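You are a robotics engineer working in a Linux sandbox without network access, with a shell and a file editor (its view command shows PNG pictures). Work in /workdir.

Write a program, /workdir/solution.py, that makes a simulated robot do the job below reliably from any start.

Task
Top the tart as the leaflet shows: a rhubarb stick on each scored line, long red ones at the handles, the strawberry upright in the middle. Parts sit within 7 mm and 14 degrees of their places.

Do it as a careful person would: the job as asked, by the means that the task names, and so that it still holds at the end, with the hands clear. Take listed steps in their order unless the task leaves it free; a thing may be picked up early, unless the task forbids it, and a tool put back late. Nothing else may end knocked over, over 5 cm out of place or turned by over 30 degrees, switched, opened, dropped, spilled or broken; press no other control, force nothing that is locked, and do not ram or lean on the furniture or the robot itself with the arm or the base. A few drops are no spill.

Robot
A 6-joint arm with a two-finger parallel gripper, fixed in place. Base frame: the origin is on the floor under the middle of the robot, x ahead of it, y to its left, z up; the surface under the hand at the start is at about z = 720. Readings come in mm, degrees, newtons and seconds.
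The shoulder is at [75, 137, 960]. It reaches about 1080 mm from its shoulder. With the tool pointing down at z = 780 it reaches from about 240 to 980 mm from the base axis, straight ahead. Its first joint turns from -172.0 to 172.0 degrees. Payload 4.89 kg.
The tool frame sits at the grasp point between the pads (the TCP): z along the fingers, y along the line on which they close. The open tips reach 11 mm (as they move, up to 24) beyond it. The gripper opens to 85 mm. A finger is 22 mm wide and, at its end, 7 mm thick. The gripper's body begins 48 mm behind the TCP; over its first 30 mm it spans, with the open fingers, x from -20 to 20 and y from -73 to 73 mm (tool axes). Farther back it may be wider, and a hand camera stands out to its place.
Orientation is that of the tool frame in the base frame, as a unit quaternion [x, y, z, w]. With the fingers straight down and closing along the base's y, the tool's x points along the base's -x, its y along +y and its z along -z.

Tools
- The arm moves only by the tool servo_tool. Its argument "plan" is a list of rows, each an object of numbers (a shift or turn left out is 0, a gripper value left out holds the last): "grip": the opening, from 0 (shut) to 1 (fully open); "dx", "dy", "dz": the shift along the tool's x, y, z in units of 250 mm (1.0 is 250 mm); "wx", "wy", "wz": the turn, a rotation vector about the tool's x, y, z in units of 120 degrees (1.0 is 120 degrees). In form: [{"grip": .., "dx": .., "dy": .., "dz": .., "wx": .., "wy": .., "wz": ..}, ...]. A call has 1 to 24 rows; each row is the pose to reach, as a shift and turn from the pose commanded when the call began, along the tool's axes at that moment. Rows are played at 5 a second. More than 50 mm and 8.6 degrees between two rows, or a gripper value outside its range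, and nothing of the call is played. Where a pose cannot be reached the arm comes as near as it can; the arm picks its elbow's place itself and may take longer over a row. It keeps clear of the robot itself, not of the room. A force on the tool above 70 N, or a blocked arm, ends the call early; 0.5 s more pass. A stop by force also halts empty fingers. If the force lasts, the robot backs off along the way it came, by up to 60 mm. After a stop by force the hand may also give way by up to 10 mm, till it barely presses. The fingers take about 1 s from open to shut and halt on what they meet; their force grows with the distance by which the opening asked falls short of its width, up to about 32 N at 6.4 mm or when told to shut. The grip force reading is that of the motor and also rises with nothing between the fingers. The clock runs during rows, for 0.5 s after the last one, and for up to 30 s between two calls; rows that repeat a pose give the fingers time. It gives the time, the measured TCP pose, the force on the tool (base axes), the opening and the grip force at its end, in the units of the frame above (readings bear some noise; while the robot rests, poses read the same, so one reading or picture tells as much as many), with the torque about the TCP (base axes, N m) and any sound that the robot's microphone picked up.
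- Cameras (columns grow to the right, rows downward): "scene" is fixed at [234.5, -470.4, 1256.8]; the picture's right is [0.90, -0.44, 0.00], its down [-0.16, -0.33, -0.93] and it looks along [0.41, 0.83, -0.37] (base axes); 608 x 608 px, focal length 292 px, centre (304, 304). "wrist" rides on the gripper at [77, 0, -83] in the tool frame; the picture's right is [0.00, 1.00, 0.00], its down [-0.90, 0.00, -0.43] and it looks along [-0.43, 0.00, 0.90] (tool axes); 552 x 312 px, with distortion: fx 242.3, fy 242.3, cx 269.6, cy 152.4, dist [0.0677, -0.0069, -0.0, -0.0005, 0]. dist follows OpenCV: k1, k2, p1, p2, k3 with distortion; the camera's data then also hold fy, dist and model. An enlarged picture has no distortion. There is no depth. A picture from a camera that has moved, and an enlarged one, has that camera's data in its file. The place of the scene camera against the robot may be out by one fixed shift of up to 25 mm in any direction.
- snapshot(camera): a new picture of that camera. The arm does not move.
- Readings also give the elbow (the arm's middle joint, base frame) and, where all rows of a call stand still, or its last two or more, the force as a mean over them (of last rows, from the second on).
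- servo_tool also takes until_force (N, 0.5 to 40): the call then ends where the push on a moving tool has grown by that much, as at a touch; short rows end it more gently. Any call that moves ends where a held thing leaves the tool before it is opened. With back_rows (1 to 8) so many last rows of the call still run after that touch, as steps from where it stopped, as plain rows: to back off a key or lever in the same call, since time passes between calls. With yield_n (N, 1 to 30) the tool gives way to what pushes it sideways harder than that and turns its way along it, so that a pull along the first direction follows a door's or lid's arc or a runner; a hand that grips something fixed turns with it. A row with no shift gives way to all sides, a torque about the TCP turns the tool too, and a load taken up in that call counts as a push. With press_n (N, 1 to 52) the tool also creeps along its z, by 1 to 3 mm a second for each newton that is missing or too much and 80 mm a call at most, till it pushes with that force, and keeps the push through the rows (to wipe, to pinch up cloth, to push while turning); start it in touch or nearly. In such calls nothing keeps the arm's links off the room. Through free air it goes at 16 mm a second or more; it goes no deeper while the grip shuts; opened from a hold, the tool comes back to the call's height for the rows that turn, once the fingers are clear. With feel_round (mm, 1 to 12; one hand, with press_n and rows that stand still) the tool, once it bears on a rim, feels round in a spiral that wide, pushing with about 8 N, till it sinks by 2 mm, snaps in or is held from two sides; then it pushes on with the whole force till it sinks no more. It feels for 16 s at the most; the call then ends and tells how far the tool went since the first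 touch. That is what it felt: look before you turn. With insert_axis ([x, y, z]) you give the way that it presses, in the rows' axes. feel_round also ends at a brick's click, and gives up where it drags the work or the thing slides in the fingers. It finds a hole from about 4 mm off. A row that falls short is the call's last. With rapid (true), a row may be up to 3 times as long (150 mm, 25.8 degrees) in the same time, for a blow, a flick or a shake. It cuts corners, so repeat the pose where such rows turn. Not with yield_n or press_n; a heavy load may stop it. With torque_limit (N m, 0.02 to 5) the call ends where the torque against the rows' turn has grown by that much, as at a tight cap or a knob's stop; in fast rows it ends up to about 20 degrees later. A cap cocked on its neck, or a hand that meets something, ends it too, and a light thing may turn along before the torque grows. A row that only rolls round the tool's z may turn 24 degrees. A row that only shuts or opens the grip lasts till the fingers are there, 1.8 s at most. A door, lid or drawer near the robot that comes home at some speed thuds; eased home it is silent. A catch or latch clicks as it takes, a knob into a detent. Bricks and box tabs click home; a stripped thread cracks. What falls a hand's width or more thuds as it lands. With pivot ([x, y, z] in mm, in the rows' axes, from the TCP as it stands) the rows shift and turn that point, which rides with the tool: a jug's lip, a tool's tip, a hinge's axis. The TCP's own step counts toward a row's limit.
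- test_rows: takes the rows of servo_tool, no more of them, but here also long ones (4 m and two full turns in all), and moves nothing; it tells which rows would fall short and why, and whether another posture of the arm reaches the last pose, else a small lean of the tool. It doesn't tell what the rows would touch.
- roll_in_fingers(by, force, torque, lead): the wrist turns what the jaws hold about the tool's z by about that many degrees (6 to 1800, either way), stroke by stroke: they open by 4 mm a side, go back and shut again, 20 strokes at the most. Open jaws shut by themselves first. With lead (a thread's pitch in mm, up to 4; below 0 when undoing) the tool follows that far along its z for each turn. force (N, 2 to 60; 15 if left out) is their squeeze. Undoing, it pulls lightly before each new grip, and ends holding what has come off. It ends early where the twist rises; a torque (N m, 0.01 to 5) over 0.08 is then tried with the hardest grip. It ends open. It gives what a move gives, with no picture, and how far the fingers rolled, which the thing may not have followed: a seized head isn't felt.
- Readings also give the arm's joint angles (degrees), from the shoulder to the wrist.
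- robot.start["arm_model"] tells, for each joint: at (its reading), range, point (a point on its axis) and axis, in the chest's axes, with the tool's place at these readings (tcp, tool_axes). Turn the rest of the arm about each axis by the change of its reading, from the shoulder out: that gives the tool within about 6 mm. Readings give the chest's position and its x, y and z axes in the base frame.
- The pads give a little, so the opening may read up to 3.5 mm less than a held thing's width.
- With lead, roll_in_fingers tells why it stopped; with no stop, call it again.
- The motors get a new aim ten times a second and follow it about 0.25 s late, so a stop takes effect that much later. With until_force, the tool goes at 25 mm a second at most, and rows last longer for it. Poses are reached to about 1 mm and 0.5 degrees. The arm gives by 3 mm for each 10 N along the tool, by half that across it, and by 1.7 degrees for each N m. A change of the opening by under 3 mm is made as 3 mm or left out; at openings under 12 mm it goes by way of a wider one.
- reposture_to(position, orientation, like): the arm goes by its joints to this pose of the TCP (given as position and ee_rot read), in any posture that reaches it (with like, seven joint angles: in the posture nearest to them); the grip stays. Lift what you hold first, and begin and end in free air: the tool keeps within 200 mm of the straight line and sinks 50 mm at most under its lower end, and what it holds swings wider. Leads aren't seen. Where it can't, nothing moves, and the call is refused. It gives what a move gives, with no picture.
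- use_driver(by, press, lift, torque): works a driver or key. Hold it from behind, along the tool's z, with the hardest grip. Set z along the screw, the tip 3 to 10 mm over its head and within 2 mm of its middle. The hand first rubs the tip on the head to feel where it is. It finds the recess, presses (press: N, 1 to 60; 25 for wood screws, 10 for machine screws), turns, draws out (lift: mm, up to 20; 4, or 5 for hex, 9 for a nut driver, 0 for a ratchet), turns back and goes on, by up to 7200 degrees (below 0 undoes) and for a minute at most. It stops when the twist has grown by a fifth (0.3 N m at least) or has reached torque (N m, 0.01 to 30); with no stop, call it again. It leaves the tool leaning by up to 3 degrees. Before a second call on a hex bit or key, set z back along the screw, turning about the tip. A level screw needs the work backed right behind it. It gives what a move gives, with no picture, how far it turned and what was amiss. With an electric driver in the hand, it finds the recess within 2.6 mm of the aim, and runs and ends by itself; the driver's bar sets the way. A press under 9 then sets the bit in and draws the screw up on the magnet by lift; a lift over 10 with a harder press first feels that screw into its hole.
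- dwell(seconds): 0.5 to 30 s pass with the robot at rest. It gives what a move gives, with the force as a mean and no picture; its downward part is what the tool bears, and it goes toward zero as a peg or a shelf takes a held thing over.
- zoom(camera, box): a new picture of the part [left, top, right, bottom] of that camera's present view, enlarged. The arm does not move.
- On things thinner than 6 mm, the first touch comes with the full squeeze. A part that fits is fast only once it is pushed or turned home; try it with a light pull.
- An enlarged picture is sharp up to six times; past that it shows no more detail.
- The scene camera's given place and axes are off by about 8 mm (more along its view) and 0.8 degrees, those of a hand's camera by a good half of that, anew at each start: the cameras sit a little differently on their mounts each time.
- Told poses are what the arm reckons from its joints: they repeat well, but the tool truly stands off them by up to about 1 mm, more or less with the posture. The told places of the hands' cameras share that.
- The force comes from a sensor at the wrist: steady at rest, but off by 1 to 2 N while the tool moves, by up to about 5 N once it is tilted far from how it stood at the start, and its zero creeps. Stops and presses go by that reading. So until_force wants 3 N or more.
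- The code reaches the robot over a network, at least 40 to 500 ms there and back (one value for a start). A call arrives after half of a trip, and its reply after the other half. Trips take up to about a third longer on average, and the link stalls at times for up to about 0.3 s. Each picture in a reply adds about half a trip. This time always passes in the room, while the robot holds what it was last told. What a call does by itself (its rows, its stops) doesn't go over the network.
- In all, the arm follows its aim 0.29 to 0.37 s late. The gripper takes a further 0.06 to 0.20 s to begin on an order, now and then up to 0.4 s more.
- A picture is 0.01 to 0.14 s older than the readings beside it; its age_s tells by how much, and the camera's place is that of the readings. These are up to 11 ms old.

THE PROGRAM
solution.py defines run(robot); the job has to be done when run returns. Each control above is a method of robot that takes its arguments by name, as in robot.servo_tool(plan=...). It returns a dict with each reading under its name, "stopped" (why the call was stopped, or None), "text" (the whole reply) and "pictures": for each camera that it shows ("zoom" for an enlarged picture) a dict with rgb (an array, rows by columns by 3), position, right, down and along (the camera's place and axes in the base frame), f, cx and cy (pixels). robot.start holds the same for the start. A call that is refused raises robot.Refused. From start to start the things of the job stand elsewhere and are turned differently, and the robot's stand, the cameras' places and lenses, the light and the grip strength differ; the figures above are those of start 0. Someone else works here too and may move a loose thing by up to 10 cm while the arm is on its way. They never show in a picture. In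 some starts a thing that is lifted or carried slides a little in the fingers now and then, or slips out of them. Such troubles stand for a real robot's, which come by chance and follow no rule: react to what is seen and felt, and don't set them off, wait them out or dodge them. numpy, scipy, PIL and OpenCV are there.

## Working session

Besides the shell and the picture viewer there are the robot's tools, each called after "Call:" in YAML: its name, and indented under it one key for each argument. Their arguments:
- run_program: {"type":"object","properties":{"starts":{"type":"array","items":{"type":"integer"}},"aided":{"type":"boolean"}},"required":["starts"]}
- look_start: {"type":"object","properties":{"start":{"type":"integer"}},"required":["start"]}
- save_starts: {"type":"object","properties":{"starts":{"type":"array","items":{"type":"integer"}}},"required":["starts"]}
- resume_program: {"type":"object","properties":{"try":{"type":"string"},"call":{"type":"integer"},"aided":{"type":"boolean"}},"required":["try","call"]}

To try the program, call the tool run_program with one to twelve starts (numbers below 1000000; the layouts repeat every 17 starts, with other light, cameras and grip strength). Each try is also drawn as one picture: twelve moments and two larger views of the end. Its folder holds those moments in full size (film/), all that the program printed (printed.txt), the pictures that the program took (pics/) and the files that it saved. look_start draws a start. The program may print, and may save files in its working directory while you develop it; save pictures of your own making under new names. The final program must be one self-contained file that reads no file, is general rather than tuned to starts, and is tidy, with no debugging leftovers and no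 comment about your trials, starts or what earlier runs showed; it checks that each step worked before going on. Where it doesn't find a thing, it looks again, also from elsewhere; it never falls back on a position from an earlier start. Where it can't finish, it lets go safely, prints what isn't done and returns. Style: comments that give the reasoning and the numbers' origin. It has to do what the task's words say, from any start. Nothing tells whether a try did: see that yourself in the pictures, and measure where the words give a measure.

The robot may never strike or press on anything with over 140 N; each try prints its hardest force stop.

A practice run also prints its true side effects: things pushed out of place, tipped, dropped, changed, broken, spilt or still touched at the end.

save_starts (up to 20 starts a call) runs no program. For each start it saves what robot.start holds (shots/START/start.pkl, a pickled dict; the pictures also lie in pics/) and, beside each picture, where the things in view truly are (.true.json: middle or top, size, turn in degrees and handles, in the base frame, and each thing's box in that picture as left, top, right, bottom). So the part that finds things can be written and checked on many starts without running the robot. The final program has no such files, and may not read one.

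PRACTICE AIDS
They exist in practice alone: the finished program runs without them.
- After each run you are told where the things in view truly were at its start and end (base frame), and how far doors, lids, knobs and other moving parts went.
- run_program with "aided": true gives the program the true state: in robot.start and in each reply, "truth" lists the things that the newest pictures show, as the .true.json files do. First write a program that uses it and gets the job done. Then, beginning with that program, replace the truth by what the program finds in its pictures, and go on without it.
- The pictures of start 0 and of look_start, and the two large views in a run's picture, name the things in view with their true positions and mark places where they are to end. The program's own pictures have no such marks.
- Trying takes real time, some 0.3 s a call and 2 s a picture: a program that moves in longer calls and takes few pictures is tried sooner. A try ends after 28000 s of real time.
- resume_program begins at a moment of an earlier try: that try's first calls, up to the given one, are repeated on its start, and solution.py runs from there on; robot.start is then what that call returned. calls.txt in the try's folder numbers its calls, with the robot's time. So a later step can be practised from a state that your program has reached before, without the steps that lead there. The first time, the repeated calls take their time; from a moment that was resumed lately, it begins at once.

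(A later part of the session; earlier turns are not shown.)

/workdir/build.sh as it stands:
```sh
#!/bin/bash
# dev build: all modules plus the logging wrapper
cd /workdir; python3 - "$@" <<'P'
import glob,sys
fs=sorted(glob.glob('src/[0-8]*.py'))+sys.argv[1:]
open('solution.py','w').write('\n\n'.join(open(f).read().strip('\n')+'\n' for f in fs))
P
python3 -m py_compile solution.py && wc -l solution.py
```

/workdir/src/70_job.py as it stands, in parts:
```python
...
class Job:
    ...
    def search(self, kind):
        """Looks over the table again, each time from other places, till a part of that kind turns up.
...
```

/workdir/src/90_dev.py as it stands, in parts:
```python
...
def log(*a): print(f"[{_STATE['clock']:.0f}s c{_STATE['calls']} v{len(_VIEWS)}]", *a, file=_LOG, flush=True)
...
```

```bash
cd /workdir; for s in 2 11; do echo "== $s"; python3 - $s <<'P'
import re,sys
out=[];b=[]
for l in open(f'runs/023_start{sys.argv[1]}/log.txt'):
    m=re.search(r'\]\s+berry (\S+) (\S+) (\S+)',l)
    if m: b.append(f'{m[1]}:{m[2]}/{m[3]}'); continue
    if b: print('     pinch',' '.join(b)); b=[]
    if 'calibrated' in l or 'parts {' in l or 'cramped' in l or 'gripped' in l: continue
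    print(re.sub(r'^\[\d+s (c\d+ v\d+)\]',r'\1',l.rstrip()).replace('strawberry ','').replace('cert inf ','')[:130])
P
done
```

```text
== 2
c31 v15   fit 1 0.94 [387.3 344.9 734.7] y-1 p-0 r0  cover [0.94]
c33 v16   fit 2 0.94 [387.4 344.6 734.7] y-1 p-0 r-0  cover [0.93, 0.94]
     pinch 28.0:28.1/0.1 27.8:28.1/0.0 27.6:28.1/0.0 27.4:27.7/0.7 27.2:27.7/0.4 27.0:27.4/1.1
c51 v16 toppled 0 55
c53 v17 slot 0 try 1 part [357.  395.2 734.9] 0.74
c55 v18   fit 1 0.93 [359.1 395.2 732.6] y91 p-0 r115  cover [0.94]
c57 v19   fit 2 0.87 [359.4 395.  732.6] y90 p-0 r115  cover [0.93, 0.91]
c57 v19   plan stage 13.6 w 27 47 lean 40 in hand [-4.8  0.  19.5] goal [615.8 222.8 745.1] y60 p0 r24
     pinch 28.0:28.5/0.0 27.8:28.5/0.1 27.6:27.7/0.9
c70 v23   in hand 0.52 [-0.5 -0.   0.1] [-0. -0.  0.]
c71 v23   touch [ 0.4 -0.2 -2.1]
c73 v23 slot 0 try 2 part [615.8 222.8 745.1] 0.81
c75 v24   fit 1 0.89 [612.4 224.4 742.7] y-3 p-0 r0  cover [0.91]
c77 v25   fit 2 0.86 [612.  224.2 742.7] y-3 p0 r-0  cover [0.91, 0.9]
c77 v25   plan final 0.0 w 27 47 lean 0 in hand [ 0.   0.  14.3] goal [529.8 444.8 756.7] y-15 p0 r0
     pinch 28.0:28.5/0.1 27.8:28.5/0.1 27.6:27.4/0.1 27.4:27.4/0.1 27.2:27.4/0.0 27.0:27.7/0.0 26.8:27.0/1.9
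c95 v26   in hand 0.66 [-0.3 -0.3  0.1] [ 0. -0. -0.]
c96 v26   touch [ 0.5  0.4 -1.3]
c99 v27   check 0 0.8 off [0.5 0. ]  cert inf
c101 v28   fit 1 0.88 [529.9 443.5 756.7] y-4 p0 r0  cover [0.9]
c103 v29   fit 2 0.81 [529.8 443.8 756.7] y0 p0 r0  cover [0.89, 0.87]
     pinch 28.0:28.1/0.8
c112 v30 toppled 30 -42
c114 v31 slot 0 try 3 part [574.9 473.  756.9] 0.91
c116 v32   fit 1 0.8 [575.  472.5 756.7] y1 p0 r-0  cover [0.88]
c118 v33   fit 2 0.84 [574.8 472.2 756.7] y2 p0 r0  cover [0.87, 0.89]
c118 v33   plan final 0.0 w 27 47 lean 0 in hand [ 0.   0.  14.3] goal [529.8 444.8 756.7] y15 p0 r0
     pinch 28.0:28.1/0.1 27.8:28.1/0.2 27.6:28.1/0.0 27.4:27.7/1.7
c130 v34   in hand 0.72 [0.4 0.1 0.4] [-0.  -0.2 -0. ]
c131 v34   touch [-0.2 -0.  -2.1]
c134 v35   check 0 0.89 off [0.5 0. ]  cert inf
c136 v36   fit 1 0.86 [530.4 445.3 756.7] y-1 p-0 r0  cover [0.89]
c138 v37   fit 2 0.84 [530.  445.1 756.7] y2 p-0 r0  cover [0.88, 0.89]
     pinch 28.0:28.5/0.1 27.8:27.7/1.0
c149 v38 toppled 60 55
c151 v39 slot 0 try 4 part [457.5 269.4 734.9] 0.74
c153 v40   fit 1 0.88 [458.8 272.9 732.6] y161 p-0 r115  cover [0.95]
c155 v41   fit 2 0.82 [458.9 273.1 732.6] y161 p0 r115  cover [0.95, 0.9]
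c155 v41   plan stage 13.2 w 27 47 lean 50 in hand [-4.5  0.  17.2] goal [397.8 622.8 745.1] y150 p0 r24
     pinch 28.0:28.1/0.1 27.8:28.1/0.1 27.6:28.1/0.2 27.4:27.4/0.7 27.2:27.7/0.1 27.0:27.7/0.4 26.8:27.0/1.3
c173 v42   in hand 0.51 [-2.5  0.1  0.1] [ 0.  -0.1 -0. ]
c174 v42   touch [-0.4  0.4 -0.7]
c176 v42 slot 0 try 5 part [397.8 622.8 745.1] 0.82
c178 v43   fit 1 0.93 [394.3 617.1 742.7] y-1 p-0 r0  cover [0.91]
c180 v44   fit 2 0.9 [394.1 616.9 742.7] y3 p0 r0  cover [0.91, 0.9]
c180 v44   plan final 0.0 w 27 47 lean 0 in hand [ 0.  -0.  14.3] goal [529.8 444.8 756.7] y15 p0 r0
     pinch 28.0:28.1/0.0 27.8:28.1/0.0 27.6:28.1/0.1 27.4:28.1/0.1 27.2:27.4/1.2
c195 v46   in hand 0.72 [ 0.2 -0.3  0.3] [ 0.  -0.1 -0. ] | TRUE d[-1.1 -0.6 -0.2] dyaw -3 tilt 0
c196 v46   touch [-0.3 -1.1 -1.2]
c199 v47   check 0 0.9 off [0.7 0. ] | TRUE d[ 0.2  0.8 -0.7] dyaw -3 tilt 0 cert inf
== 11
c31 v15   fit 1 0.98 [325.7 398.9 734.5] y2 p0 r-0  cover [0.96]
c33 v16   fit 2 0.49 [325.7 398.9 734.5] y2 p0 r-0  cover [0.96, 0.0]
c37 v18   fit 1 0.97 [369.8 314.2 734.5] y0 p-0 r0  cover [0.96]
c39 v19   fit 2 0.81 [369.7 313.7 734.5] y-9 p0 r-0  cover [0.94, 0.91]
     pinch 28.0:28.0/0.0 27.8:28.0/0.2 27.6:28.0/0.1 27.4:27.6/0.9
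c53 v19 toppled 0 55
c55 v20 slot 0 try 1 part [335.1 427.  734.7] 0.75
c57 v21   fit 1 0.89 [335.3 428.5 732.4] y155 p-0 r115  cover [0.98]
c59 v22   fit 2 0.89 [335.1 429.  732.4] y158 p0 r115  cover [0.98, 0.98]
c59 v22   plan stage 16.3 w 27 47 lean 0 in hand [-8.5 -0.  21.4] goal [283.4 570.5 740.4] y150 p0 r115
     pinch 28.0:28.0/0.2 27.8:28.0/0.0 27.6:28.0/0.2 27.4:27.3/0.9
c74 v26   in hand 0.7 [0.7 0.2 0.1] [ 0. -0.  0.]
c75 v26   touch [ 0.1  0.4 -3.3]
c77 v26 slot 0 try 2 part [283.4 570.5 740.4] 0.89
c79 v27   fit 1 0.9 [284.3 571.2 740.4] y154 p-0 r115  cover [0.95]
c81 v28   fit 2 0.8 [284.2 571.4 740.4] y154 p-0 r115  cover [0.94, 0.87]
c81 v28   plan stage 12.8 w 27 47 lean 60 in hand [-4.1 -0.  17.9] goal [283.4 570.5 744.1] y150 p0 r12
     pinch 28.0:28.3/0.0 27.8:28.3/0.0 27.6:27.6/0.1 27.4:27.6/0.0 27.2:27.6/0.3 27.0:27.3/1.3
c97 v29   in hand 0.58 [-0.7 -0.   0. ] [-0.  0.  0.]
c98 v29   touch [-0.2  0.  -1.2]
c100 v29 slot 0 try 3 part [283.4 570.5 744.1] 0.83
c102 v30   fit 1 0.91 [283.1 568.3 742.5] y-5 p0 r-0  cover [0.91]
c104 v31   fit 2 0.88 [282.8 568.3 742.5] y-4 p0 r0  cover [0.91, 0.91]
c104 v31   plan final 0.0 w 27 47 lean 0 in hand [ 0.  -0.  14.3] goal [495.4 480.5 756.5] y-15 p0 r0
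     pinch 28.0:28.0/0.1 27.8:28.0/0.1 27.6:28.0/0.0 27.4:27.6/0.2 27.2:27.6/0.1 27.0:27.6/0.1 26.8:27.3/0.8
c122 v32   in hand 0.79 [0.4 0.  0.3] [-0.  -0.2 -0. ]
c123 v32   touch [ 0.7  0.9 -1.5]
c126 v33   check 0 0.85 off [1.3 0. ]  cert inf
c128 v34   fit 1 0.78 [496.6 482.8 756.5] y6 p0 r-0  cover [0.88]
c130 v35   fit 2 0.73 [496.3 481.9 756.5] y8 p0 r0  cover [0.86, 0.88]
     pinch 28.0:28.3/0.5 27.8:28.3/0.3 27.6:28.0/1.3
c142 v35 toppled 30 -42
c144 v36 slot 0 try 4 part [510.4 495.8 756.7] 0.81
c146 v37   fit 1 0.91 [509.1 495.2 754.4] y-63 p-0 r115  cover [0.9]
c148 v38   fit 2 0.85 [509.6 495.  754.4] y-63 p0 r115  cover [0.9, 0.86]
c148 v38   plan stage 13.5 w 27 47 lean 40 in hand [ 4.8  0.  19.5] goal [283.4 570.5 744.9] y-60 p0 r24
     pinch 28.0:28.0/0.1 27.8:28.0/0.1 27.6:28.0/0.0 27.4:27.6/0.5 27.2:27.6/0.4 27.0:27.3/1.0
c164 v39   in hand 0.59 [ 1.6 -0.1  0.2] [-0.   0.2 -0. ]
c165 v39   touch [ 0.2  0.1 -0.7]
c167 v39 slot 0 try 5 part [283.4 570.5 744.9] 0.77
c169 v40   fit 1 0.91 [287.9 571.7 742.5] y1 p-0 r-0  cover [0.92]
c171 v41   fit 2 0.84 [287.5 571.8 742.5] y-2 p0 r0  cover [0.92, 0.89]
c171 v41   plan final 0.0 w 27 47 lean 0 in hand [ 0.   0.  14.3] goal [495.4 480.5 756.5] y-15 p0 r0
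     pinch 28.0:28.0/0.1 27.8:28.0/0.1 27.6:28.0/0.0 27.4:27.6/0.6 27.2:27.6/0.0 27.0:27.6/0.1 26.8:27.3/0.8
c189 v42   in hand 0.77 [-0.6 -0.1  0.4] [ 0.  -0.2 -0. ]
c190 v42   touch [-0.4 -0.6 -1.6]
c193 v43   check 0 0.81 off [0.9 0. ]  cert inf
c195 v44   fit 1 0.75 [495.6 480.9 756.5] y2 p0 r-0  cover [0.86]
c197 v45   fit 2 0.69 [494.9 479.8 756.5] y5 p0 r-0  cover [0.85, 0.87]
     pinch 28.0:28.3/0.6 27.8:28.3/0.1 27.6:28.0/1.3
c209 v45 toppled 60 55
c211 v46 slot 0 try 6 part [291.3 576.2 742.7] 0.76
c213 v47   fit 1 0.89 [293.1 577.7 740.4] y140 p0 r115  cover [0.93]
c215 v48   fit 2 0.76 [292.9 578.  740.4] y140 p-0 r115  cover [0.93, 0.85]
c215 v48   plan stage 13.2 w 27 47 lean 50 in hand [-4.5  0.  17.2] goal [283.4 570.5 744.9] y150 p0 r24
     pinch 28.0:28.3/0.1 27.8:28.3/0.0 27.6:27.6/0.3 27.4:27.6/0.0 27.2:27.6/0.0 27.0:27.3/0.8
c231 v49   in hand 0.47 [-0.4 -0.1 -0. ] [-0. -0.  0.]
c232 v49   touch [ 0.2 -0.  -1.6]
c234 v49 slot 0 try 7 part [283.4 570.5 744.9] 0.81
c236 v50   fit 1 0.9 [281.7 564.2 742.5] y-0 p-0 r0  cover [0.91]
c238 v51   fit 2 0.78 [281.  564.2 742.5] y-4 p0 r0  cover [0.9, 0.89]
c238 v51   plan final 0.0 w 27 47 lean 0 in hand [ 0.  -0.  14.3] goal [495.4 480.5 756.5] y-15 p0 r0
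     pinch 28.0:28.0/0.1 27.8:28.0/0.1 27.6:28.0/0.1 27.4:27.6/0.4 27.2:27.6/0.1 27.0:27.6/0.0 26.8:27.3/1.3
c258 v54   in hand 0.76 [1.4 0.1 0.5] [-0.  -0.3 -0. ]
c259 v54   touch [-0.2  0.4 -0.8]
c262 v55   check 0 0.85 off [1.3 0. ]  cert inf
```

```bash
cd /workdir && ./build.sh src/90_dev.py && wc -l solution.py src/*.py && ls runs | tail -5
```

```text
1803 solution.py
  1803 solution.py
    11 src/00_head.py
    91 src/10_camera.py
   175 src/20_arm.py
    50 src/25_hand.py
    42 src/27_eye.py
   132 src/30_tart.py
   307 src/40_parts.py
   266 src/50_world.py
   180 src/60_plan.py
   480 src/70_job.py
    52 src/90_dev.py
  3589 total
020_start2
021_start2
022_start2
023_start11
023_start2
```

```bash
cd /workdir && cat src/70_job.py
```

```text
# --------------------------------------------------------------------------- the job

class Stuck(Exception):
    """The job can't be carried on."""


class Slot:
    """Where one part belongs."""

    def __init__(self, tart, kind, angle, radius):
        self.kind, self.angle = kind, angle
        self.pose = resting(kind, turn(UP, angle) @ tart.axes, tart.apply(radius * heading(angle)))
        self.part = None
        self.tries = self.misses = 0

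    def __str__(self):
        return "the strawberry" if self.kind == "strawberry" else f"the {self.kind} stick {self.angle} degrees from the handle"

    def error(self, pose):
        """How far a part in this pose is from its place: mm and degrees."""
        off = self.pose.inverse() * pose
        twist = 0 if self.kind == "strawberry" else wrap(bearing(off.axes[:, 0]), 180)
        return np.linalg.norm(off.p), np.hypot(twist, angle_between(off.axes[:, 2], UP))

    def accept(self, part):
        """Counts the part as placed if it lies well within the 7 mm and 14 degrees allowed. At
        first the limit is the 4 mm gap to its neighbours; after two misses it is eased."""
        mm, degrees = self.error(part.pose)
        share = 0.5 if self.misses < 2 else 0.75
        if part.kind == self.kind and mm < 7 * share and degrees < 14 * share:
            self.part, part.placed = part, True
        return part.placed


def leaflet_slots(tart):
    """In the leaflet's order. The radii are the middles of the scored lines; 0 degrees is at a handle."""
    rings = (("pink", 30, 37.0), ("red", 0, 82.5), ("green", 30, 82.5))
    return [Slot(tart, "strawberry", 0, 0)] + [Slot(tart, kind, first + 60 * k, radius)
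                                               for kind, first, radius in rings for k in range(6)]


class Job:
    def __init__(self, robot):
        self.robot = robot
        self.arm = Arm(robot)
        self.eye = Eye(self.arm)
        self.world = None
        self.facing = 0.0               # the bearing across the table
        self.slots = []
        self.vain_searches = dict.fromkeys(CORNERS, 0)
        self.held = None                # the part in the hand and its grip

    # ---- getting about

    def go(self, pose, opening=None):
        """Travels to `pose`, with the held part or else ending with that opening, and feels its
        way where there is little room. Returns whether it got there."""
        arm, part, load = self.arm, None, None
        if self.held:
            part, grip = self.held
            load = grip.in_hand.apply(CORNERS[part.kind])
        planner = Planner(arm, self.world, part)
        narrow, wide = sorted([arm.opening, arm.opening if self.held else opening])
        # The fingers move on the way, unless one of its ends has too little room for that.
        tight = wide - narrow > 3 and min(planner.room(end, wide) for end in (arm.aim, pose)) < 2
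        legs = planner.route(pose, narrow if tight else wide, load)
        if legs is None:
            log('  no route to', pose.p)
            return False
        if tight:
            arm.set_opening(narrow)
        for cramped, group in groupby(legs, key=lambda leg: leg[1]):
            path = [pose for poses, _ in group for pose in poses]
            log('  cramped', len(path)) if cramped else None
            if not arm.play(path, None if tight else opening, **({"until_force": 8} if cramped else {})):
                log('  travel stopped', arm.pose.p, arm.reading['force'])
                return False
        if tight:
            arm.set_opening(opening)
        return True

    def go_above(self, point, distance, opening=0.0, turn_by=0):
        """Aims the camera at `point` from as straight above as reach and room allow."""
        planner, routes = Planner(self.arm, self.world), 0
        inward = unit((self.world.tart.p - point) * [1, 1, 0])
        choices = product((0, 50, 100), (15, 5, -5, -15), (1, 0.8), (0, -35, 35))
        for shift, pitch, scale, more in sorted(choices, key=lambda c: c[0] / 4 - c[1] - 60 * c[2] + abs(c[3]) / 2):
            pose = self.eye.aimed_at(point + shift * inward, scale * distance, self.facing + turn_by + more, pitch)
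            if routes < 4 and planner.room(pose, opening) == 3:
                routes += 1
                if self.go(pose, opening):
                    return True
        return False

    # ---- the first look round

    def tart_guesses(self):
        """Where the tart may be: from the scene camera, and then from turning the hand's camera round."""
        ahead = np.array([300.0, 0.0, NOMINAL_TABLE + FILLING_DEPTH])
        home = self.arm.aim.at_height(max(self.arm.aim.p[2], NOMINAL_TABLE + CLUTTER_HEIGHT + 50))
        self.arm.move(home, opening=0)
        yield from tart_candidates(View(self.robot.start["pictures"]["scene"]), ahead[2], ahead, 900)
        for turn_by in (0, 60, -60, 120, -120):
            self.arm.move(self.arm.aim.at_height(home.p[2]), opening=0)
            self.arm.move(Pose(home.p, tool_axes(self.arm.azimuth(home.p) + turn_by, -15)))
            yield from tart_candidates(self.eye.look(), ahead[2], home.p, 700)[:1]

    def find_tart(self):
        """Looks at each guess from above till one proves to be the tart, and maps the table round it."""
        arm, eye = self.arm, self.eye
        open_air = np.vstack([arm.shoulder + ring(300, 0), arm.pose.p + ring(120, 0)])
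        for number, guess in enumerate(self.tart_guesses()):
            poses = [eye.aimed_at(guess, 420, arm.azimuth(guess), pitch) for pitch in (12, 4, -4, -12, -20)]
            pose = next((pose for pose in poses if arm.wrist(pose)[1]), None)
            if pose is None:
                continue
            # A doubtful guess may lie on a wall, so the hand feels its way there.
            path = arm.through([arm.aim.at_height(max(arm.aim.p[2], pose.p[2] - 20)), pose])
            arm.play(path, 0, **({"until_force": 12} if number else {}))
            view = eye.look()
            for centre in tart_candidates(view, guess[2], guess, 300)[:1]:
                if self.survey(view, centre, np.vstack([open_air, arm.wrist(arm.pose)[0][0] + ring(100, 0)])):
                    return
        raise Stuck("the tart was not found")

    def survey_points(self, shift=0):
        """Two rows along the table, before and behind the boards' middles."""
        across, along = heading(self.facing), heading(self.facing + 90)
        return [self.world.tart.p + a * across + (b + shift) * along
                for a, b in ((-150, 0), (-170, 210), (70, 200), (90, 0), (60, -240), (-90, -430), (-170, -220))]

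    def survey(self, view, centre, open_air):
        """Maps the table, then measures the camera's mounting and the tart's frame. Returns
        False if what lies at `centre` isn't a scored tart."""
        arm, eye = self.arm, self.eye
        filling = level_grid(centre, 60, 3, centre[2])
        clear = view.sample(view.clear, filling) > 0.99
        eye.cast = [np.median(view.sample(view.colour[i], filling)[clear]) - FILLING_COLOUR[i] for i in (0, 1)]
        views = [view.corrected(None, eye.cast)]
        self.world = World(Pose(centre, np.eye(3)), open_air).add(views, with_parts=False)
        self.facing = self.world.facing(arm.azimuth(centre))
        for number, point in enumerate(self.survey_points()):
            if self.go_above(point, 360):
                views.append(eye.look())
            if number in (0, 3, 6):                   # each new map frees the way to the next views
                self.world = World(self.world.tart, open_air).add(views, with_parts=False)

        # Turned views tell the camera's shift across, leaning ones its shift along its sight.
        planner, close = Planner(arm, self.world), []
        for further in (0, 40):
            for turn_by, distance, pitch in ((-95, 250, 15), (-80, 190, -15), (0, 200, -15),
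                                             (60, 190, -15), (80, 250, 15), (0, 260, 15)):
                poses = [eye.aimed_at(centre, distance + further + more, self.facing + turn_by, share * pitch)
                         for more, share in ((0, 1), (30, 1), (30, 0.5), (60, 0))]
                pose = next((pose for pose in poses if planner.room(pose, FULL_OPENING) == 3), None)
                if pose and self.go(pose, FULL_OPENING):
                    close.append(eye.look())
            found = calibrate(close[-6:], centre) if len(close) > 2 else None
            if found and found[2] < 0.8:
                fix, centre[2], _ = found
                frames = (read_scored_lines(view.corrected(fix, eye.cast), centre) for view in close[::-1])
                tart = next(filter(None, frames), None)
                if tart:
                    eye.fix = fix
                    self.world = World(tart, open_air).add([view.corrected(fix, eye.cast) for view in views])
                    self.slots = leaflet_slots(tart)
                    log('calibrated', fix[:3], np.degrees(fix[3:]).round(2).tolist(), round(found[2], 2), len(views), len(close), 'tart', tart.p, round(bearing(tart.axes[:, 0]), 1))
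                    log('parts', {k: sum(p.kind == k for p in self.world.parts) for k in CORNERS})
                    _keep_world(self.world)
                    return True
        return False

    def look_round(self, point):
        if self.go_above(point, 300):
            self.world.observe(self.eye.look())

    def search(self, kind):
        """Looks over the table again, each time from other places, till a part of that kind turns up.
        The pictures also mend the map, whose gaps may be why it was missed."""
        ways = ((0, 0), (70, 45), (-70, -45))
        if self.vain_searches[kind] < len(ways):
            log('search', kind)
            shift, turn_by = ways[self.vain_searches[kind]]
            self.vain_searches[kind] += 1
            for point in self.survey_points(shift):
                if self.go_above(point, 320, turn_by=turn_by):
                    view = self.eye.look()
                    self.world.add([view], with_parts=False).observe(view)
                if any(part.kind == kind and not part.placed and not part.failures for part in self.world.parts):
                    return

    # ---- taking a part

    def side_view(self, part, yaw, opening, earlier=()):
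        """A close picture of the part from about 30 degrees to one side of a camera that looks
        towards `yaw`, and from another side than the `earlier` ones; or None."""
        planner, choices, routes = Planner(self.arm, self.world, part), [], 0
        for turn_by, pitch, side, height in product((0, -45, 45, -90, 90, 180), (0, -20, 20), (1, -1), (170, 220)):
            sight = side * 0.55 * heading(yaw + turn_by + 90) + np.tan(np.radians(pitch - 11)) * heading(yaw + turn_by)
            camera = part.pose.p + height * (UP + sight)
            rays = np.linspace(part.corners + 3 * UP, camera, 50)
            hidden = (self.world.read(planner.maps[0], rays) > rays[..., 2] + 1).any(0).mean()
            alike = sum(max(0, 25 - angle_between(UP + sight, view.position - part.pose.p)) for view in earlier)
            cost = (0.01 * abs(turn_by) + 0.03 * abs(pitch) + 0.01 * height + 8 * hidden + 0.2 * alike
                    + 0.002 * np.linalg.norm(camera - self.world.tart.p))
            choices.append((cost, self.eye.tool_pose(camera, yaw + turn_by, pitch)))
        for _, pose in sorted(choices, key=lambda choice: choice[0]):
            if (routes < 4 and planner.room(pose, opening) == 3
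                    and in_full_view(self.eye.view_from(pose, opening), part.kind, part.pose)):
                routes += 1
                if self.go(pose, opening):
                    return self.eye.close_up(part.surroundings(32))
        return None

    def measure(self, part, views):
        """Fits the part to its close pictures. Returns False if they don't all show it in one place."""
        score, pose, certainty = self.world.fit(part, views)
        log('  fit', part.kind, len(views), round(score, 2), _desc(pose), _truth(Part(part.kind, pose)), 'cert', round(certainty, 1), 'cover', [round(float(cover(view, part.kind, pose)), 2) for view in views])
        # A true fit has over half of its outline on an edge. Half of it may be hidden, but not all.
        found = score > 0.42 and all(cover(view, part.kind, pose) > 0.35 for view in views)
        if found:
            part.pose, part.certainty = pose, certainty
        return found

    def approach(self, part, slot):
        """Looks at the part from at least two sides and ends above it. Returns the plan, or None if
        the part isn't as it was thought to be, can't be taken, or proves to lie in `slot` already."""
        def new_plan():
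            return Planner(self.arm, self.world, part).plan(slot.pose if slot else None)

        kind, plan = part.kind, new_plan()
        yaw = self.arm.swing_and_roll(plan.grip.tool)[1] if plan else self.facing
        views = [self.side_view(part, yaw, plan.grip.opening if plan else 30)]
        if not views[0]:
            return None
        self.world.observe(views[0])
        if part not in self.world.parts or part.kind != kind:
            log('  gone or other kind')
            return None
        self.measure(part, views)
        for _ in range(7):
            plan, view = new_plan(), None
            # Odds of e^5 are 150 to 1. A part that seems impossible to take is looked at again, too.
            if len(views) < 4 and (not plan or len(views) > 1 and part.certainty < 5):
                view = self.side_view(part, yaw, plan.grip.opening if plan else 30, views)
            if not view:
                if not plan:
                    log('  no plan')
                    return None
                off = self.arm.aim.inverse() * plan.grip.above
                if len(views) > 1 and np.linalg.norm(off.p) < 14 and angle_of(off.axes) < 12:
                    return None if slot and slot.accept(part) else plan
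                if not self.go(plan.grip.above, plan.grip.opening):
                    log('  no way there')
                    part.failed_grips.append(plan.grip.tool.axes)
                    continue
                view = self.eye.close_up(part.surroundings(14))
            views.append(view)
            if not self.measure(part, views) or slot and part.certainty > 5 and slot.accept(part):
                return None
        return None

    def holds(self):
        """Whether the part that was gripped is still in the hand."""
        (part, grip), arm = self.held, self.arm
        if abs(arm.opening - grip.width) > 3.5:
            return False
        # The motor reads up to 0.3 N on nothing, which is too near the light grip on the strawberry.
        return (arm.reading["grip_force"] > 0.7 or part.kind == "strawberry"
                and cover(self.eye.look(), part.kind, arm.pose * grip.in_hand) > 0.6)

    def pinch(self):
        """Closes lightly on the strawberry. Asked for a millimetre under its width, the jaws may
        press with 20 N and crush it, so they close in by fifths of a millimetre till they press
        with ten times its weight. They obey no change under 3 mm, so each step starts wider."""
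        arm, asked = self.arm, BERRY_WIDTH + 1
        for _ in range(22):
            arm.set_opening(asked + 3.3)
            arm.set_opening(asked)
            log('  berry', round(asked, 1), arm.opening, arm.reading['grip_force'])
            if arm.reading["grip_force"] >= 0.8:
                return
            asked = max(asked - 0.2, arm.opening - 1)

    def take(self, part, grip):
        """Closes on the part and lifts it a little. Returns whether it is in the hand."""
        arm, back = self.arm, grip.above.p - grip.tool.p
        if abs(arm.opening - grip.opening) > 2:
            arm.set_opening(grip.opening)
        free = np.array(arm.reading["force"])
        if arm.feel([(grip.tool.shifted(0.7 * back), 5), (grip.tool, 4)], 5) and np.linalg.norm(arm.reading["force"] - free) < 2:
            arm.feel([(grip.tool, 2)], 4)               # it only brushed something
        if np.linalg.norm(arm.pose.p - grip.tool.p) > 2.5:
            log('  blocked on the way down', arm.pose.p - grip.tool.p, arm.reading['force'])
            arm.move(arm.aim.shifted(back), step=15)
            return False
        if part.kind == "strawberry":
            self.pinch()
        else:
            arm.set_opening(grip.width - 5)
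        log('  gripped', arm.opening, arm.reading['grip_force'], 'width', round(grip.width, 1), arm.reading['force'])
        self.held = (part, grip)
        if self.holds() and arm.move(arm.aim.shifted(0.35 * back), step=10) and self.holds():
            return True
        self.held = None
        arm.set_opening(grip.opening)
        arm.move(arm.aim.shifted(back), step=15)
        return False

    # ---- setting it down

    def seen_in_hand(self, part, in_hand):
        """The part's pose in the tool frame, from a picture. The pads fix its place across them and
        two of its turns, but it can slide between them. They hide a stick's sides, not its ends."""
        tool = self.arm.pose
        part.pose = tool * in_hand
        view = self.eye.close_up(part.surroundings(14))
        score, pose = fit_outline([view], part.kind, part.pose, (5, 0.3, 0.6, 0.2, 0.8, 0.2), tool.axes, ends_only=True)
        seen = tool.inverse() * pose
        log('  in hand', round(score, 2), seen.p - in_hand.p, Rotation.from_matrix(seen.axes @ in_hand.axes.T).as_rotvec(degrees=True), _truth(part, tool))
        return Pose(seen.p * [1, 0, 1], in_hand.axes) if score > 0.3 else in_hand

    def lower(self, tool):
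        """Lowers the held part till it touches. Returns how far above `tool` that was."""
        arm = self.arm
        arm.feel([(tool.shifted(25 * UP), 5), (tool.shifted(5 * UP), 3.5), (tool.shifted(-3.5 * UP), 0.9)], 3)
        if arm.pose.p[2] > tool.p[2] + 2:               # the force reading may have been noise
            arm.feel([(tool.shifted(-3.5 * UP), 1.0)], 3)
        log('  touch', arm.pose.p - tool.p)
        return arm.pose.p[2] - tool.p[2]

    def release(self):
        (_, grip), self.held = self.held, None
        self.arm.set_opening(min(grip.opening, grip.width + 8))
        self.arm.move(self.arm.aim.shifted((STAND_OFF + 6) * UP), step=15)

    def set_down(self, part, plan):
        """Carries the held part to its goal and lets go of it there. Returns whether that worked."""
        in_hand = plan.grip.in_hand
        above = (plan.goal * in_hand.inverse()).shifted(STAND_OFF * UP)
        arrived = any(self.holds() and self.go(above) for _ in range(2))
        for _ in range(2):
            if not arrived or not self.holds():
                break
            in_hand = self.seen_in_hand(part, in_hand)
            # Touching down much too early means that it has met a neighbour or the crust.
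            if self.lower(plan.goal * in_hand.inverse()) < 8:
                part.pose, part.failed_grips = plan.goal, []
                self.release()
                return True
            self.arm.move(above, step=15)
        self.put_aside()
        return False

    def put_aside(self):
        """Gets rid of any part in the hand as gently as it can: on a free spot, or else where the hand is."""
        if not self.held or not self.holds():
            self.held = None
            return
        arm, (part, grip) = self.arm, self.held
        log('  put aside')
        for spot in self.world.free_spots(part):
            tool = resting(part.kind, arm.aim.axes @ grip.in_hand.axes, spot) * grip.in_hand.inverse()
            if self.go(tool.shifted(STAND_OFF * UP)):
                break
        below = (arm.aim * grip.in_hand).apply(CORNERS[part.kind])[:, 2].min() - self.world.level(arm.aim.p)
        arm.feel([(arm.aim.shifted(-(below + 3) * UP), 2.5)], 3)
        self.release()

    # ---- checking

    def check(self, slot, part, view):
        """Marks the part as placed if the picture shows it in the slot, and as loose if not."""
        score, pose, certainty = self.world.fit(part, [view])
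        log('  check', slot.kind, slot.angle, round(score, 2), 'off', np.array(slot.error(pose)), _truth(Part(part.kind, pose)), 'cert', round(certainty, 1))
        slot.part, part.placed = None, False
        if score > 0.5:
            part.pose = pose
            slot.accept(part)
        slot.misses += not part.placed
        return part.placed

    def inspect(self):
        """Checks every placed part from above and looks for strays. Returns whether all still lie well."""
        unchecked, well = [slot for slot in self.slots if slot.part], True
        log('inspect')
        for turn_by in (0, 90, -90):
            if not self.go_above(self.world.tart.p, 270, FULL_OPENING, turn_by):
                continue
            whole = self.eye.look()
            visible = [slot for slot in unchecked if in_full_view(whole, slot.kind, slot.pose)]
            while visible:
                view = self.eye.close_up(visible[-1].part.surroundings(45))
                for slot in {visible[-1], *(slot for slot in visible if in_full_view(view, slot.kind, slot.pose))}:
                    well &= self.check(slot, slot.part, view)
                    visible.remove(slot)
                    unchecked.remove(slot)
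            self.world.observe(whole)
            if not unchecked:
                break
        return well

    # ---- the work

    def on_tart(self, point, margin=0):
        return self.world.read(self.world.radius, point) < CRUST_RADII[1] + margin

    def choose(self, slot):
        """The part to move next for this slot: one that has strayed onto the tart, else the best of
        the right kind, or a neighbour that hems that one in. None if it is time to search."""
        loose = [part for part in self.world.parts if not part.placed]
        strays = [part for part in loose if part.failures < 3 and self.on_tart(part.pose.p)]
        wanted = [part for part in loose if part.kind == slot.kind]
        part = min(strays or wanted, default=None,
                   key=lambda part: 200 * part.failures - 300 * part.quality + np.linalg.norm(part.pose.p - slot.pose.p))
        if part and part.failures and not Planner(self.arm, self.world, part).plan(slot.pose if part in wanted else None):
            near = [other for other in loose if other is not part and other.failures < 2
                    and np.linalg.norm(other.pose.p - part.pose.p) < 70]
            part = min(near, key=lambda other: np.linalg.norm(other.pose.p - part.pose.p), default=part)
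        return None if part and part.failures > 1 and slot.tries % 3 == 0 else part

    def work_on(self, slot):
        """One move towards filling the slot."""
        part = self.choose(slot)
        if part is None:
            self.search(slot.kind)
            return
        log('slot', slot.kind, slot.angle, 'try', slot.tries, 'part', part.kind, part.pose.p, round(float(part.quality), 2))
        if part.kind != slot.kind:
            # One that has been nudged on the tart goes back; one that hems another in is only moved.
            empty = [other for other in self.slots if other.kind == part.kind and not other.part and self.on_tart(part.pose.p)]
            slot = min(empty, key=lambda other: np.linalg.norm(other.pose.p - part.pose.p), default=None)
        plan = self.approach(part, slot)
        if part.placed:
            log('  in place already')
            return
        log('  plan', 'final' if plan.final else 'stage', round(plan.cost, 1), 'w', round(plan.grip.width), round(plan.grip.opening), 'lean', round(angle_between(plan.grip.tool.axes[:, 2], -UP)), 'in hand', plan.grip.in_hand.p, 'goal', _desc(plan.goal)) if plan else None
        if not plan or not self.take(part, plan.grip):
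            part.failures += 1
            part.failed_grips += [plan.grip.tool.axes] if plan else []
            mishap = part.pose.p
        elif not self.set_down(part, plan):
            log('  lost at', self.arm.pose.p, self.arm.opening)
            self.world.parts.remove(part)
            mishap = self.arm.pose.at_height(self.world.table_z).p
        elif plan.final and not self.check(slot, part, self.eye.close_up(part.surroundings(14))):
            mishap = slot.pose.p
        else:
            return
        # Something has moved or fallen. On the tart it may have pushed other parts.
        if self.on_tart(mishap, 20):
            self.inspect()
        else:
            self.look_round(mishap)

    def run(self):
        self.find_tart()
        for _ in range(3):
            while slot := next((slot for slot in self.slots if not slot.part and slot.tries < 10), None):
                slot.tries += 1
                self.work_on(slot)
            self.inspect()
            loose = {part.kind for part in self.world.parts if not part.placed}
            again = [slot for slot in self.slots if not slot.part and (slot.kind in loose or slot.tries < 10)]
            if not again:
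                return
            for slot in again:
                slot.tries = 4


def run(robot):
    job = Job(robot)
    try:
        job.run()
    except (Stuck, robot.Refused) as trouble:
        print("Stopped:", trouble)
        with suppress(robot.Refused):
            job.put_aside()
    missing = [str(slot) for slot in job.slots if not slot.part] if job.slots else ["everything"]
    print("Not done: " + "; ".join(missing) if missing else "The tart is topped.")
```

```bash
cd /workdir && cat src/00_head.py src/10_camera.py src/20_arm.py src/25_hand.py src/27_eye.py
```

```text
from contextlib import suppress
from functools import cached_property, lru_cache
from itertools import combinations, groupby, product

import cv2
import numpy as np
from scipy import ndimage
from scipy.optimize import least_squares, minimize
from scipy.signal import find_peaks
from scipy.spatial.transform import Rotation

# --------------------------------------------------------------------------- pictures

class View:
    """A picture with its camera.

    `fingers` are the convex pieces of the hand that stand in the picture. `fix` is the
    camera's mounting error, a shift (mm) and a rotation vector in its own axes, and `cast`
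    its colour cast; both are measured once the tart has been found."""

    def __init__(self, picture, fingers=(), fix=None, cast=(0, 0)):
        self.picture, self.fingers, self.fix, self.cast = picture, fingers, fix, cast
        self.rgb = np.ascontiguousarray(picture["rgb"])
        self.height, self.width = self.rgb.shape[:2]
        self.f = np.array([picture["f"], picture.get("fy", picture["f"])], float)
        self.centre = np.array([picture["cx"], picture["cy"]], float)
        self.dist = picture.get("dist")
        told = np.column_stack([picture["right"], picture["down"], picture["along"]])
        self.axes = Rotation.from_matrix(told).as_matrix()
        self.position = np.array(picture["position"], float)
        if fix is not None:
            self.position = self.position + self.axes @ fix[:3]
            self.axes = self.axes @ Rotation.from_rotvec(fix[3:]).as_matrix()

    def corrected(self, fix, cast=(0, 0)):
        return View(self.picture, self.fingers, fix, cast)

    @cached_property
    def colour(self):
        """log(R/G), log(G/B) and log brightness. Shade leaves the first two alone and a
        colour cast only adds a constant to them."""
        logs = np.log(cv2.GaussianBlur(self.rgb.astype(np.float32), (0, 0), 0.7) + 6)
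        return (logs[..., 0] - logs[..., 1] - np.float32(self.cast[0]),
                logs[..., 1] - logs[..., 2] - np.float32(self.cast[1]), logs.mean(-1))

    @cached_property
    def clear(self):
        """The pixels that the fingers don't hide. They are some 100 mm from the lens, and
        may seem 8 mm off their place until the mounting error is known."""
        hidden = np.zeros((self.height, self.width), np.uint8)
        margin = int((8 if self.fix is None else 1.2) * self.f[0] / 100) + 1
        for corners in self.fingers:
            hull = cv2.convexHull(np.round(self.project(corners)).astype(np.int32))
            cv2.fillConvexPoly(hidden, hull, 1)
            cv2.polylines(hidden, [hull], True, 1, 2 * margin)
        return hidden == 0

    def _lens(self, xy):
        k1, k2, p1, p2, k3 = self.dist
        x, y = xy[..., 0], xy[..., 1]
        r2 = np.minimum(x * x + y * y, 4.0)   # the polynomial folds back far outside the picture
        radial = 1 + r2 * (k1 + r2 * (k2 + r2 * k3))
        return np.stack([x * radial + 2 * p1 * x * y + p2 * (r2 + 2 * x * x),
                         y * radial + p1 * (r2 + 2 * y * y) + 2 * p2 * x * y], -1)

    def project(self, points):
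        """Array coordinates (column, row) of points; far off the picture if behind it."""
        local = (np.asarray(points, float) - self.position) @ self.axes
        xy = local[..., :2] / np.maximum(local[..., 2:], 1e-3)
        if self.dist is not None:
            xy = self._lens(xy)
        return xy * self.f + self.centre - 0.5

    def rays(self, pixels):
        seen = (np.asarray(pixels, float) + 0.5 - self.centre) / self.f
        xy = seen
        if self.dist is not None:
            for _ in range(8):
                xy = xy + seen - self._lens(xy)
        return np.concatenate([xy, np.ones_like(xy[..., :1])], -1) @ self.axes.T

    def on_plane(self, pixels, z):
        """Where the pixels' rays meet the level plane at height z."""
        rays = self.rays(pixels)
        return self.position + rays * ((z - self.position[2]) / np.minimum(rays[..., 2:], -1e-3))

    def sample(self, image, points):
        """`image` (same size as the picture) read at a 2-d array of points; 0 outside."""
        uv = np.clip(self.project(points), -9, 9999).astype(np.float32)
        return cv2.remap(np.asarray(image, np.float32), uv[..., 0], uv[..., 1], cv2.INTER_LINEAR)


def level_grid(centre, half, cell, z):
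    """Points of a square level grid; rows run along y, columns along x."""
    steps = np.arange(-half, half + cell / 2, cell)
    x, y = np.meshgrid(centre[0] + steps, centre[1] + steps)
    return np.stack([x, y, np.full_like(x, z)], -1)


def disc(radius):
    steps = np.arange(-int(radius), int(radius) + 1)
    return (np.hypot(*np.meshgrid(steps, steps)) <= radius + 0.25).astype(np.uint8)
# --------------------------------------------------------------------------- the arm

X_AXIS, Y_AXIS, UP = np.eye(3)
TOOL_DOWN = np.diag([-1.0, 1.0, -1.0])      # fingers down, camera looking towards +x
FULL_OPENING = 85.0


def unit(v):
    return np.asarray(v, float) / max(np.linalg.norm(v), 1e-9)


def heading(degrees):
    return np.array([np.cos(np.radians(degrees)), np.sin(np.radians(degrees)), 0.0])


def bearing(v):
    return np.degrees(np.arctan2(v[1], v[0]))


def wrap(degrees, period=360.0):
    return (degrees + period / 2) % period - period / 2


def turn(axis, degrees):
    return Rotation.from_rotvec(unit(axis) * np.radians(degrees)).as_matrix()


def angle_between(a, b):
    return np.degrees(np.arccos(np.clip(unit(a) @ unit(b), -1, 1)))


def angle_of(rotation):
    return np.degrees(np.arccos(np.clip((np.trace(rotation) - 1) / 2, -1, 1)))


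def tool_axes(yaw, pitch=0.0):
    """The camera looks towards `yaw`; a positive pitch makes it look more steeply down."""
    return turn(UP, yaw) @ TOOL_DOWN @ turn([0, 1, 0], pitch)


class Pose:
    """A place and axes (as columns). `a * b` is b, given in a's frame, in the frame of a."""

    def __init__(self, p, axes):
        self.p, self.axes = np.array(p, float), np.array(axes, float)

    def __mul__(self, other):
        return Pose(self.apply(other.p), self.axes @ other.axes)

    def inverse(self):
        return Pose(-self.p @ self.axes, self.axes.T)

    def apply(self, points):
        return np.asarray(points, float) @ self.axes.T + self.p

    def shifted(self, by):
        return Pose(self.p + by, self.axes)

    def at_height(self, z):
        return Pose([self.p[0], self.p[1], z], self.axes)


def tip_reach(opening):
    """How far the fingertips stand beyond the TCP: 11 mm open, 24 mm shut, on the arc
    of the 57 mm finger links."""
    return np.sqrt(57.15 ** 2 - (opening / 2 - 5.4) ** 2) - 32.8


class Arm:
    """Moves the tool between poses of the base frame and knows what it can reach."""

    def __init__(self, robot):
        self.robot = robot
        self.reading = robot.start
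        self.aim = self.pose
        self.asked_opening = robot.start["opening"]
        # Link lengths, from the joints' points: base, shoulder, (unused), elbow, three of the wrist.
        model = robot.start["arm_model"]
        point, axis = np.array(model["point"]), np.array(model["axis"])
        self.shoulder = point[0] + robot.start["chest position"]
        flat = point - np.outer((point - point[0]) @ axis[1], axis[1])
        self.span = np.linalg.norm(flat[3] - flat[1]) + np.linalg.norm(flat[4] - flat[3])
        self.side_step = (point[5] - point[0]) @ axis[1]
        self.wrist_link = abs((point[6] - point[5]) @ axis[5])
        self.hand_length = abs((np.array(model["tcp"]) - point[5]) @ axis[6])

    @property
    def pose(self):
        return Pose(self.reading["position"], Rotation.from_quat(self.reading["ee_rot"]).as_matrix())

    @property
    def opening(self):
        return self.reading["opening"]

    def azimuth(self, p):
        return bearing(np.asarray(p)[:2] - self.shoulder[:2])

    def wrist(self, pose):
        """For a tool pose: the centres of the wrist's three housings, and whether the
        arm gets there in its present posture with some room at every joint."""
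        outer = pose.p - self.hand_length * pose.axes[:, 2]
        radius = max(np.linalg.norm((outer - self.shoulder)[:2]), self.side_step + 1)
        left = heading(self.azimuth(outer) - np.degrees(np.arcsin(self.side_step / radius)) + 90)
        back = np.cross(left, pose.axes[:, 2])
        middle = outer + self.wrist_link * unit(back)
        inner = middle - self.side_step * left
        roll = np.degrees(np.arctan2(back @ pose.axes[:, 1], back @ pose.axes[:, 0]))
        stretch = np.linalg.norm(inner - self.shoulder)
        # A stretched elbow and a wrist with its outer axes in line are singular.
        fine = 330 < stretch < self.span - 15 and abs(roll) < 166 and np.linalg.norm(back) > 0.4
        return np.array([outer, middle, inner]), fine

    def swing_and_roll(self, pose):
        down = pose.axes[:, 2]
        swing = unit(np.cross(-UP, down)) * np.radians(angle_between(-UP, down))
        level = Rotation.from_rotvec(-swing).as_matrix() @ pose.axes
        azimuth = self.azimuth(pose.p)
        # The last joint's dead zone lies half a turn from the arm's own plane, which
        # runs about 12 degrees to the right of the tool.
        return swing, azimuth - 12 + wrap(bearing(-level[:, 0]) - azimuth + 12)

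    def line(self, start, end, step=40.0, step_angle=7.5):
        """Poses along the straight way, easing in and out. The tool rolls the way round
        that keeps the last joint within its range."""
        (swing0, yaw0), (swing1, yaw1) = self.swing_and_roll(start), self.swing_and_roll(end)
        angle = np.hypot(yaw1 - yaw0, np.degrees(np.linalg.norm(swing1 - swing0))) * 1.1
        steps = max(np.linalg.norm(end.p - start.p) / step, angle / step_angle)
        if steps < 0.005:
            return [end]
        speeds = np.array([0.5] + [1.0] * int(np.ceil(max(steps - 0.8, 0))) + [0.3])
        return [Pose(start.p + t * (end.p - start.p),
                     Rotation.from_rotvec(swing0 + t * (swing1 - swing0)).as_matrix()
                     @ tool_axes(yaw0 + t * (yaw1 - yaw0)))
                for t in np.cumsum(speeds) / speeds.sum()]

    def through(self, poses, start=None, **steps):
        path = []
        for pose in poses:
            path += self.line(path[-1] if path else start or self.aim, pose, **steps)
        return path

    def play(self, path, opening=None, **options):
        """Plays a path, 24 rows a call. Returns False if it was stopped or fell short."""
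        if opening is not None:
            self.asked_opening = opening
        for first in range(0, len(path), 24):
            rows, part = [], path[first:first + 24]
            for pose in part:
                step = self.aim.inverse() * pose
                values = np.r_[step.p / 250, Rotation.from_matrix(step.axes).as_rotvec(degrees=True) / 120]
                rows.append(dict(zip(("dx", "dy", "dz", "wx", "wy", "wz"), map(float, values))))
                if opening is not None:
                    rows[-1]["grip"] = float(np.clip(opening / FULL_OPENING, 0, 1))
            self.reading = self.robot.servo_tool(plan=rows, **options)
            self.aim = part[-1]
            error = self.aim.inverse() * self.pose
            miss = max(np.linalg.norm(error.p), 2 * angle_of(error.axes))
            if self.reading["stopped"] or miss > 2.5:
                self.aim = self.pose          # the robot, too, goes on from where it got to
            if self.reading["stopped"] or miss > 6:
                return False
        return True

    def move(self, *poses, opening=None, **steps):
        return self.play(self.through(poses, **steps), opening)

    def feel(self, stops, force):
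        """Goes through (pose, mm a row) stops till it meets that force. Returns True if it did."""
        path = []
        for pose, step in stops:
            path += self.line(path[-1] if path else self.aim, pose, step=step, step_angle=4)
        return not self.play(path, until_force=force)

    def set_opening(self, opening):
        self.play([self.aim] * 2, opening)
# --------------------------------------------------------------------------- the hand's shape

CAMERA_IN_TOOL = np.array([77.0, 0.0, -83.0])


def finger_sections(opening):
    """Cross-sections (z, inner y, outer y, half thickness in x) of one finger with its
    links, from the tip back to the gripper's body."""
    tip, gap = tip_reach(opening), opening / 2
    knuckle = 64 + 9 * opening / FULL_OPENING
    return np.array([(tip, gap, gap + 7, 11), (tip - 9, gap, gap + 8, 11), (tip - 14, gap, gap + 13, 11),
                     (tip - 38, gap, gap + 16, 12), (tip - 50, gap, gap + 31, 17),
                     (-48, 0.8 * gap, knuckle, 20), (-78, 0, knuckle, 20)])


def section_corners(section, side):
    z, inner, outer, half = section
    return np.array([(x, side * y, z) for x in (-half, half) for y in (inner, outer)])


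def ring(radius, z, count=20):
    return np.array([radius * heading(a) + z * UP for a in np.arange(0, 360, 360 / count)])


@lru_cache(maxsize=None)
def hand_points(opening):
    """Points on the surface of the hand, in the tool frame. The fingers' shape is known best
    at their tips, so a margin that grows with the distance from there is added."""
    sections = finger_sections(opening)
    sections = sections + np.outer(sections[0, 0] - sections[:, 0], (0, 0, 0.08, 0.04))
    points = []
    for a, b in zip(sections, sections[1:]):
        for z, inner, outer, half in np.linspace(a, b, int((a[0] - b[0]) / 8) + 1, endpoint=False):
            ys = (inner, (inner + outer) / 2, outer)
            points += [(x, side * y, z) for x in np.linspace(-half, half, 5) for y in ys for side in (1, -1)]
    camera = CAMERA_IN_TOOL + 22 * np.array([unit(d) for d in product((-1, 0, 1), repeat=3)])
    box = list(product((-40, -62), (-20, 0, 20), (-85, -110, -135)))       # opposite the camera
    body = [ring(40, z) for z in (-78, -100, -125)] + [ring(45, z) for z in (-150, -175, -200)]
    return np.vstack([points, camera, box, *body])


# The three housings of the wrist count as balls of this radius.
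WRIST_BALL = 66 * np.array([unit(d) for d in product((-1, 0, 1), repeat=3)])


def finger_hulls(pose, opening):
    """The corners of the convex pieces of both fingers, as far as the camera sees them."""
    sections = finger_sections(opening)
    return [pose.apply(np.vstack([section_corners(a, side), section_corners(b, side)]))
            for a, b in zip(sections, sections[1:-1]) for side in (1, -1)]
class Eye:
    """The hand camera."""

    def __init__(self, arm):
        self.arm = arm
        self.fix, self.cast = None, (0, 0)
        self.first = arm.robot.start["pictures"]["wrist"]
        told = View(self.first)
        self.mount = arm.pose.inverse() * Pose(told.position, told.axes)

    def view_from(self, pose, opening):
        """The geometry of the picture that it would take at this tool pose."""
        camera = pose * self.mount
        picture = dict(self.first, position=camera.p, **dict(zip(("right", "down", "along"), camera.axes.T)))
        return View(picture, finger_hulls(pose, opening), self.fix)

    def tool_pose(self, position, yaw, pitch):
        """The tool pose that puts the camera at `position`."""
        axes = tool_axes(yaw, pitch)
        return Pose(position - axes @ self.mount.p, axes)

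    def aimed_at(self, point, distance, yaw, pitch):
        """The tool pose from which `point` lies 8 degrees above the picture's middle, clear of the fingers."""
        sight = tool_axes(yaw, pitch + 8) @ self.mount.axes[:, 2]
        return self.tool_pose(point - distance * sight, yaw, pitch)

    def _view(self, picture):
        return View(picture, finger_hulls(self.arm.pose, self.arm.opening), self.fix, self.cast)

    def look(self):
        return self._view(self.arm.robot.snapshot(camera="wrist")["pictures"]["wrist"])

    def close_up(self, points):
        """An enlarged picture that holds these points, as far as the camera sees them."""
        whole = self.view_from(self.arm.pose, self.arm.opening)
        pixels = whole.project(points)
        low, high = pixels.min(0), pixels.max(0)
        size = np.array([whole.width, whole.height])
        half = size * np.clip(((high - low) / size).max(), 1 / 6, 1) / 2
        middle = np.clip((low + high) / 2, half, size - half)
        box = [int(round(v)) for v in np.r_[middle - half, middle + half]]
        return self._view(self.arm.robot.zoom(camera="wrist", box=box)["pictures"]["zoom"])
```

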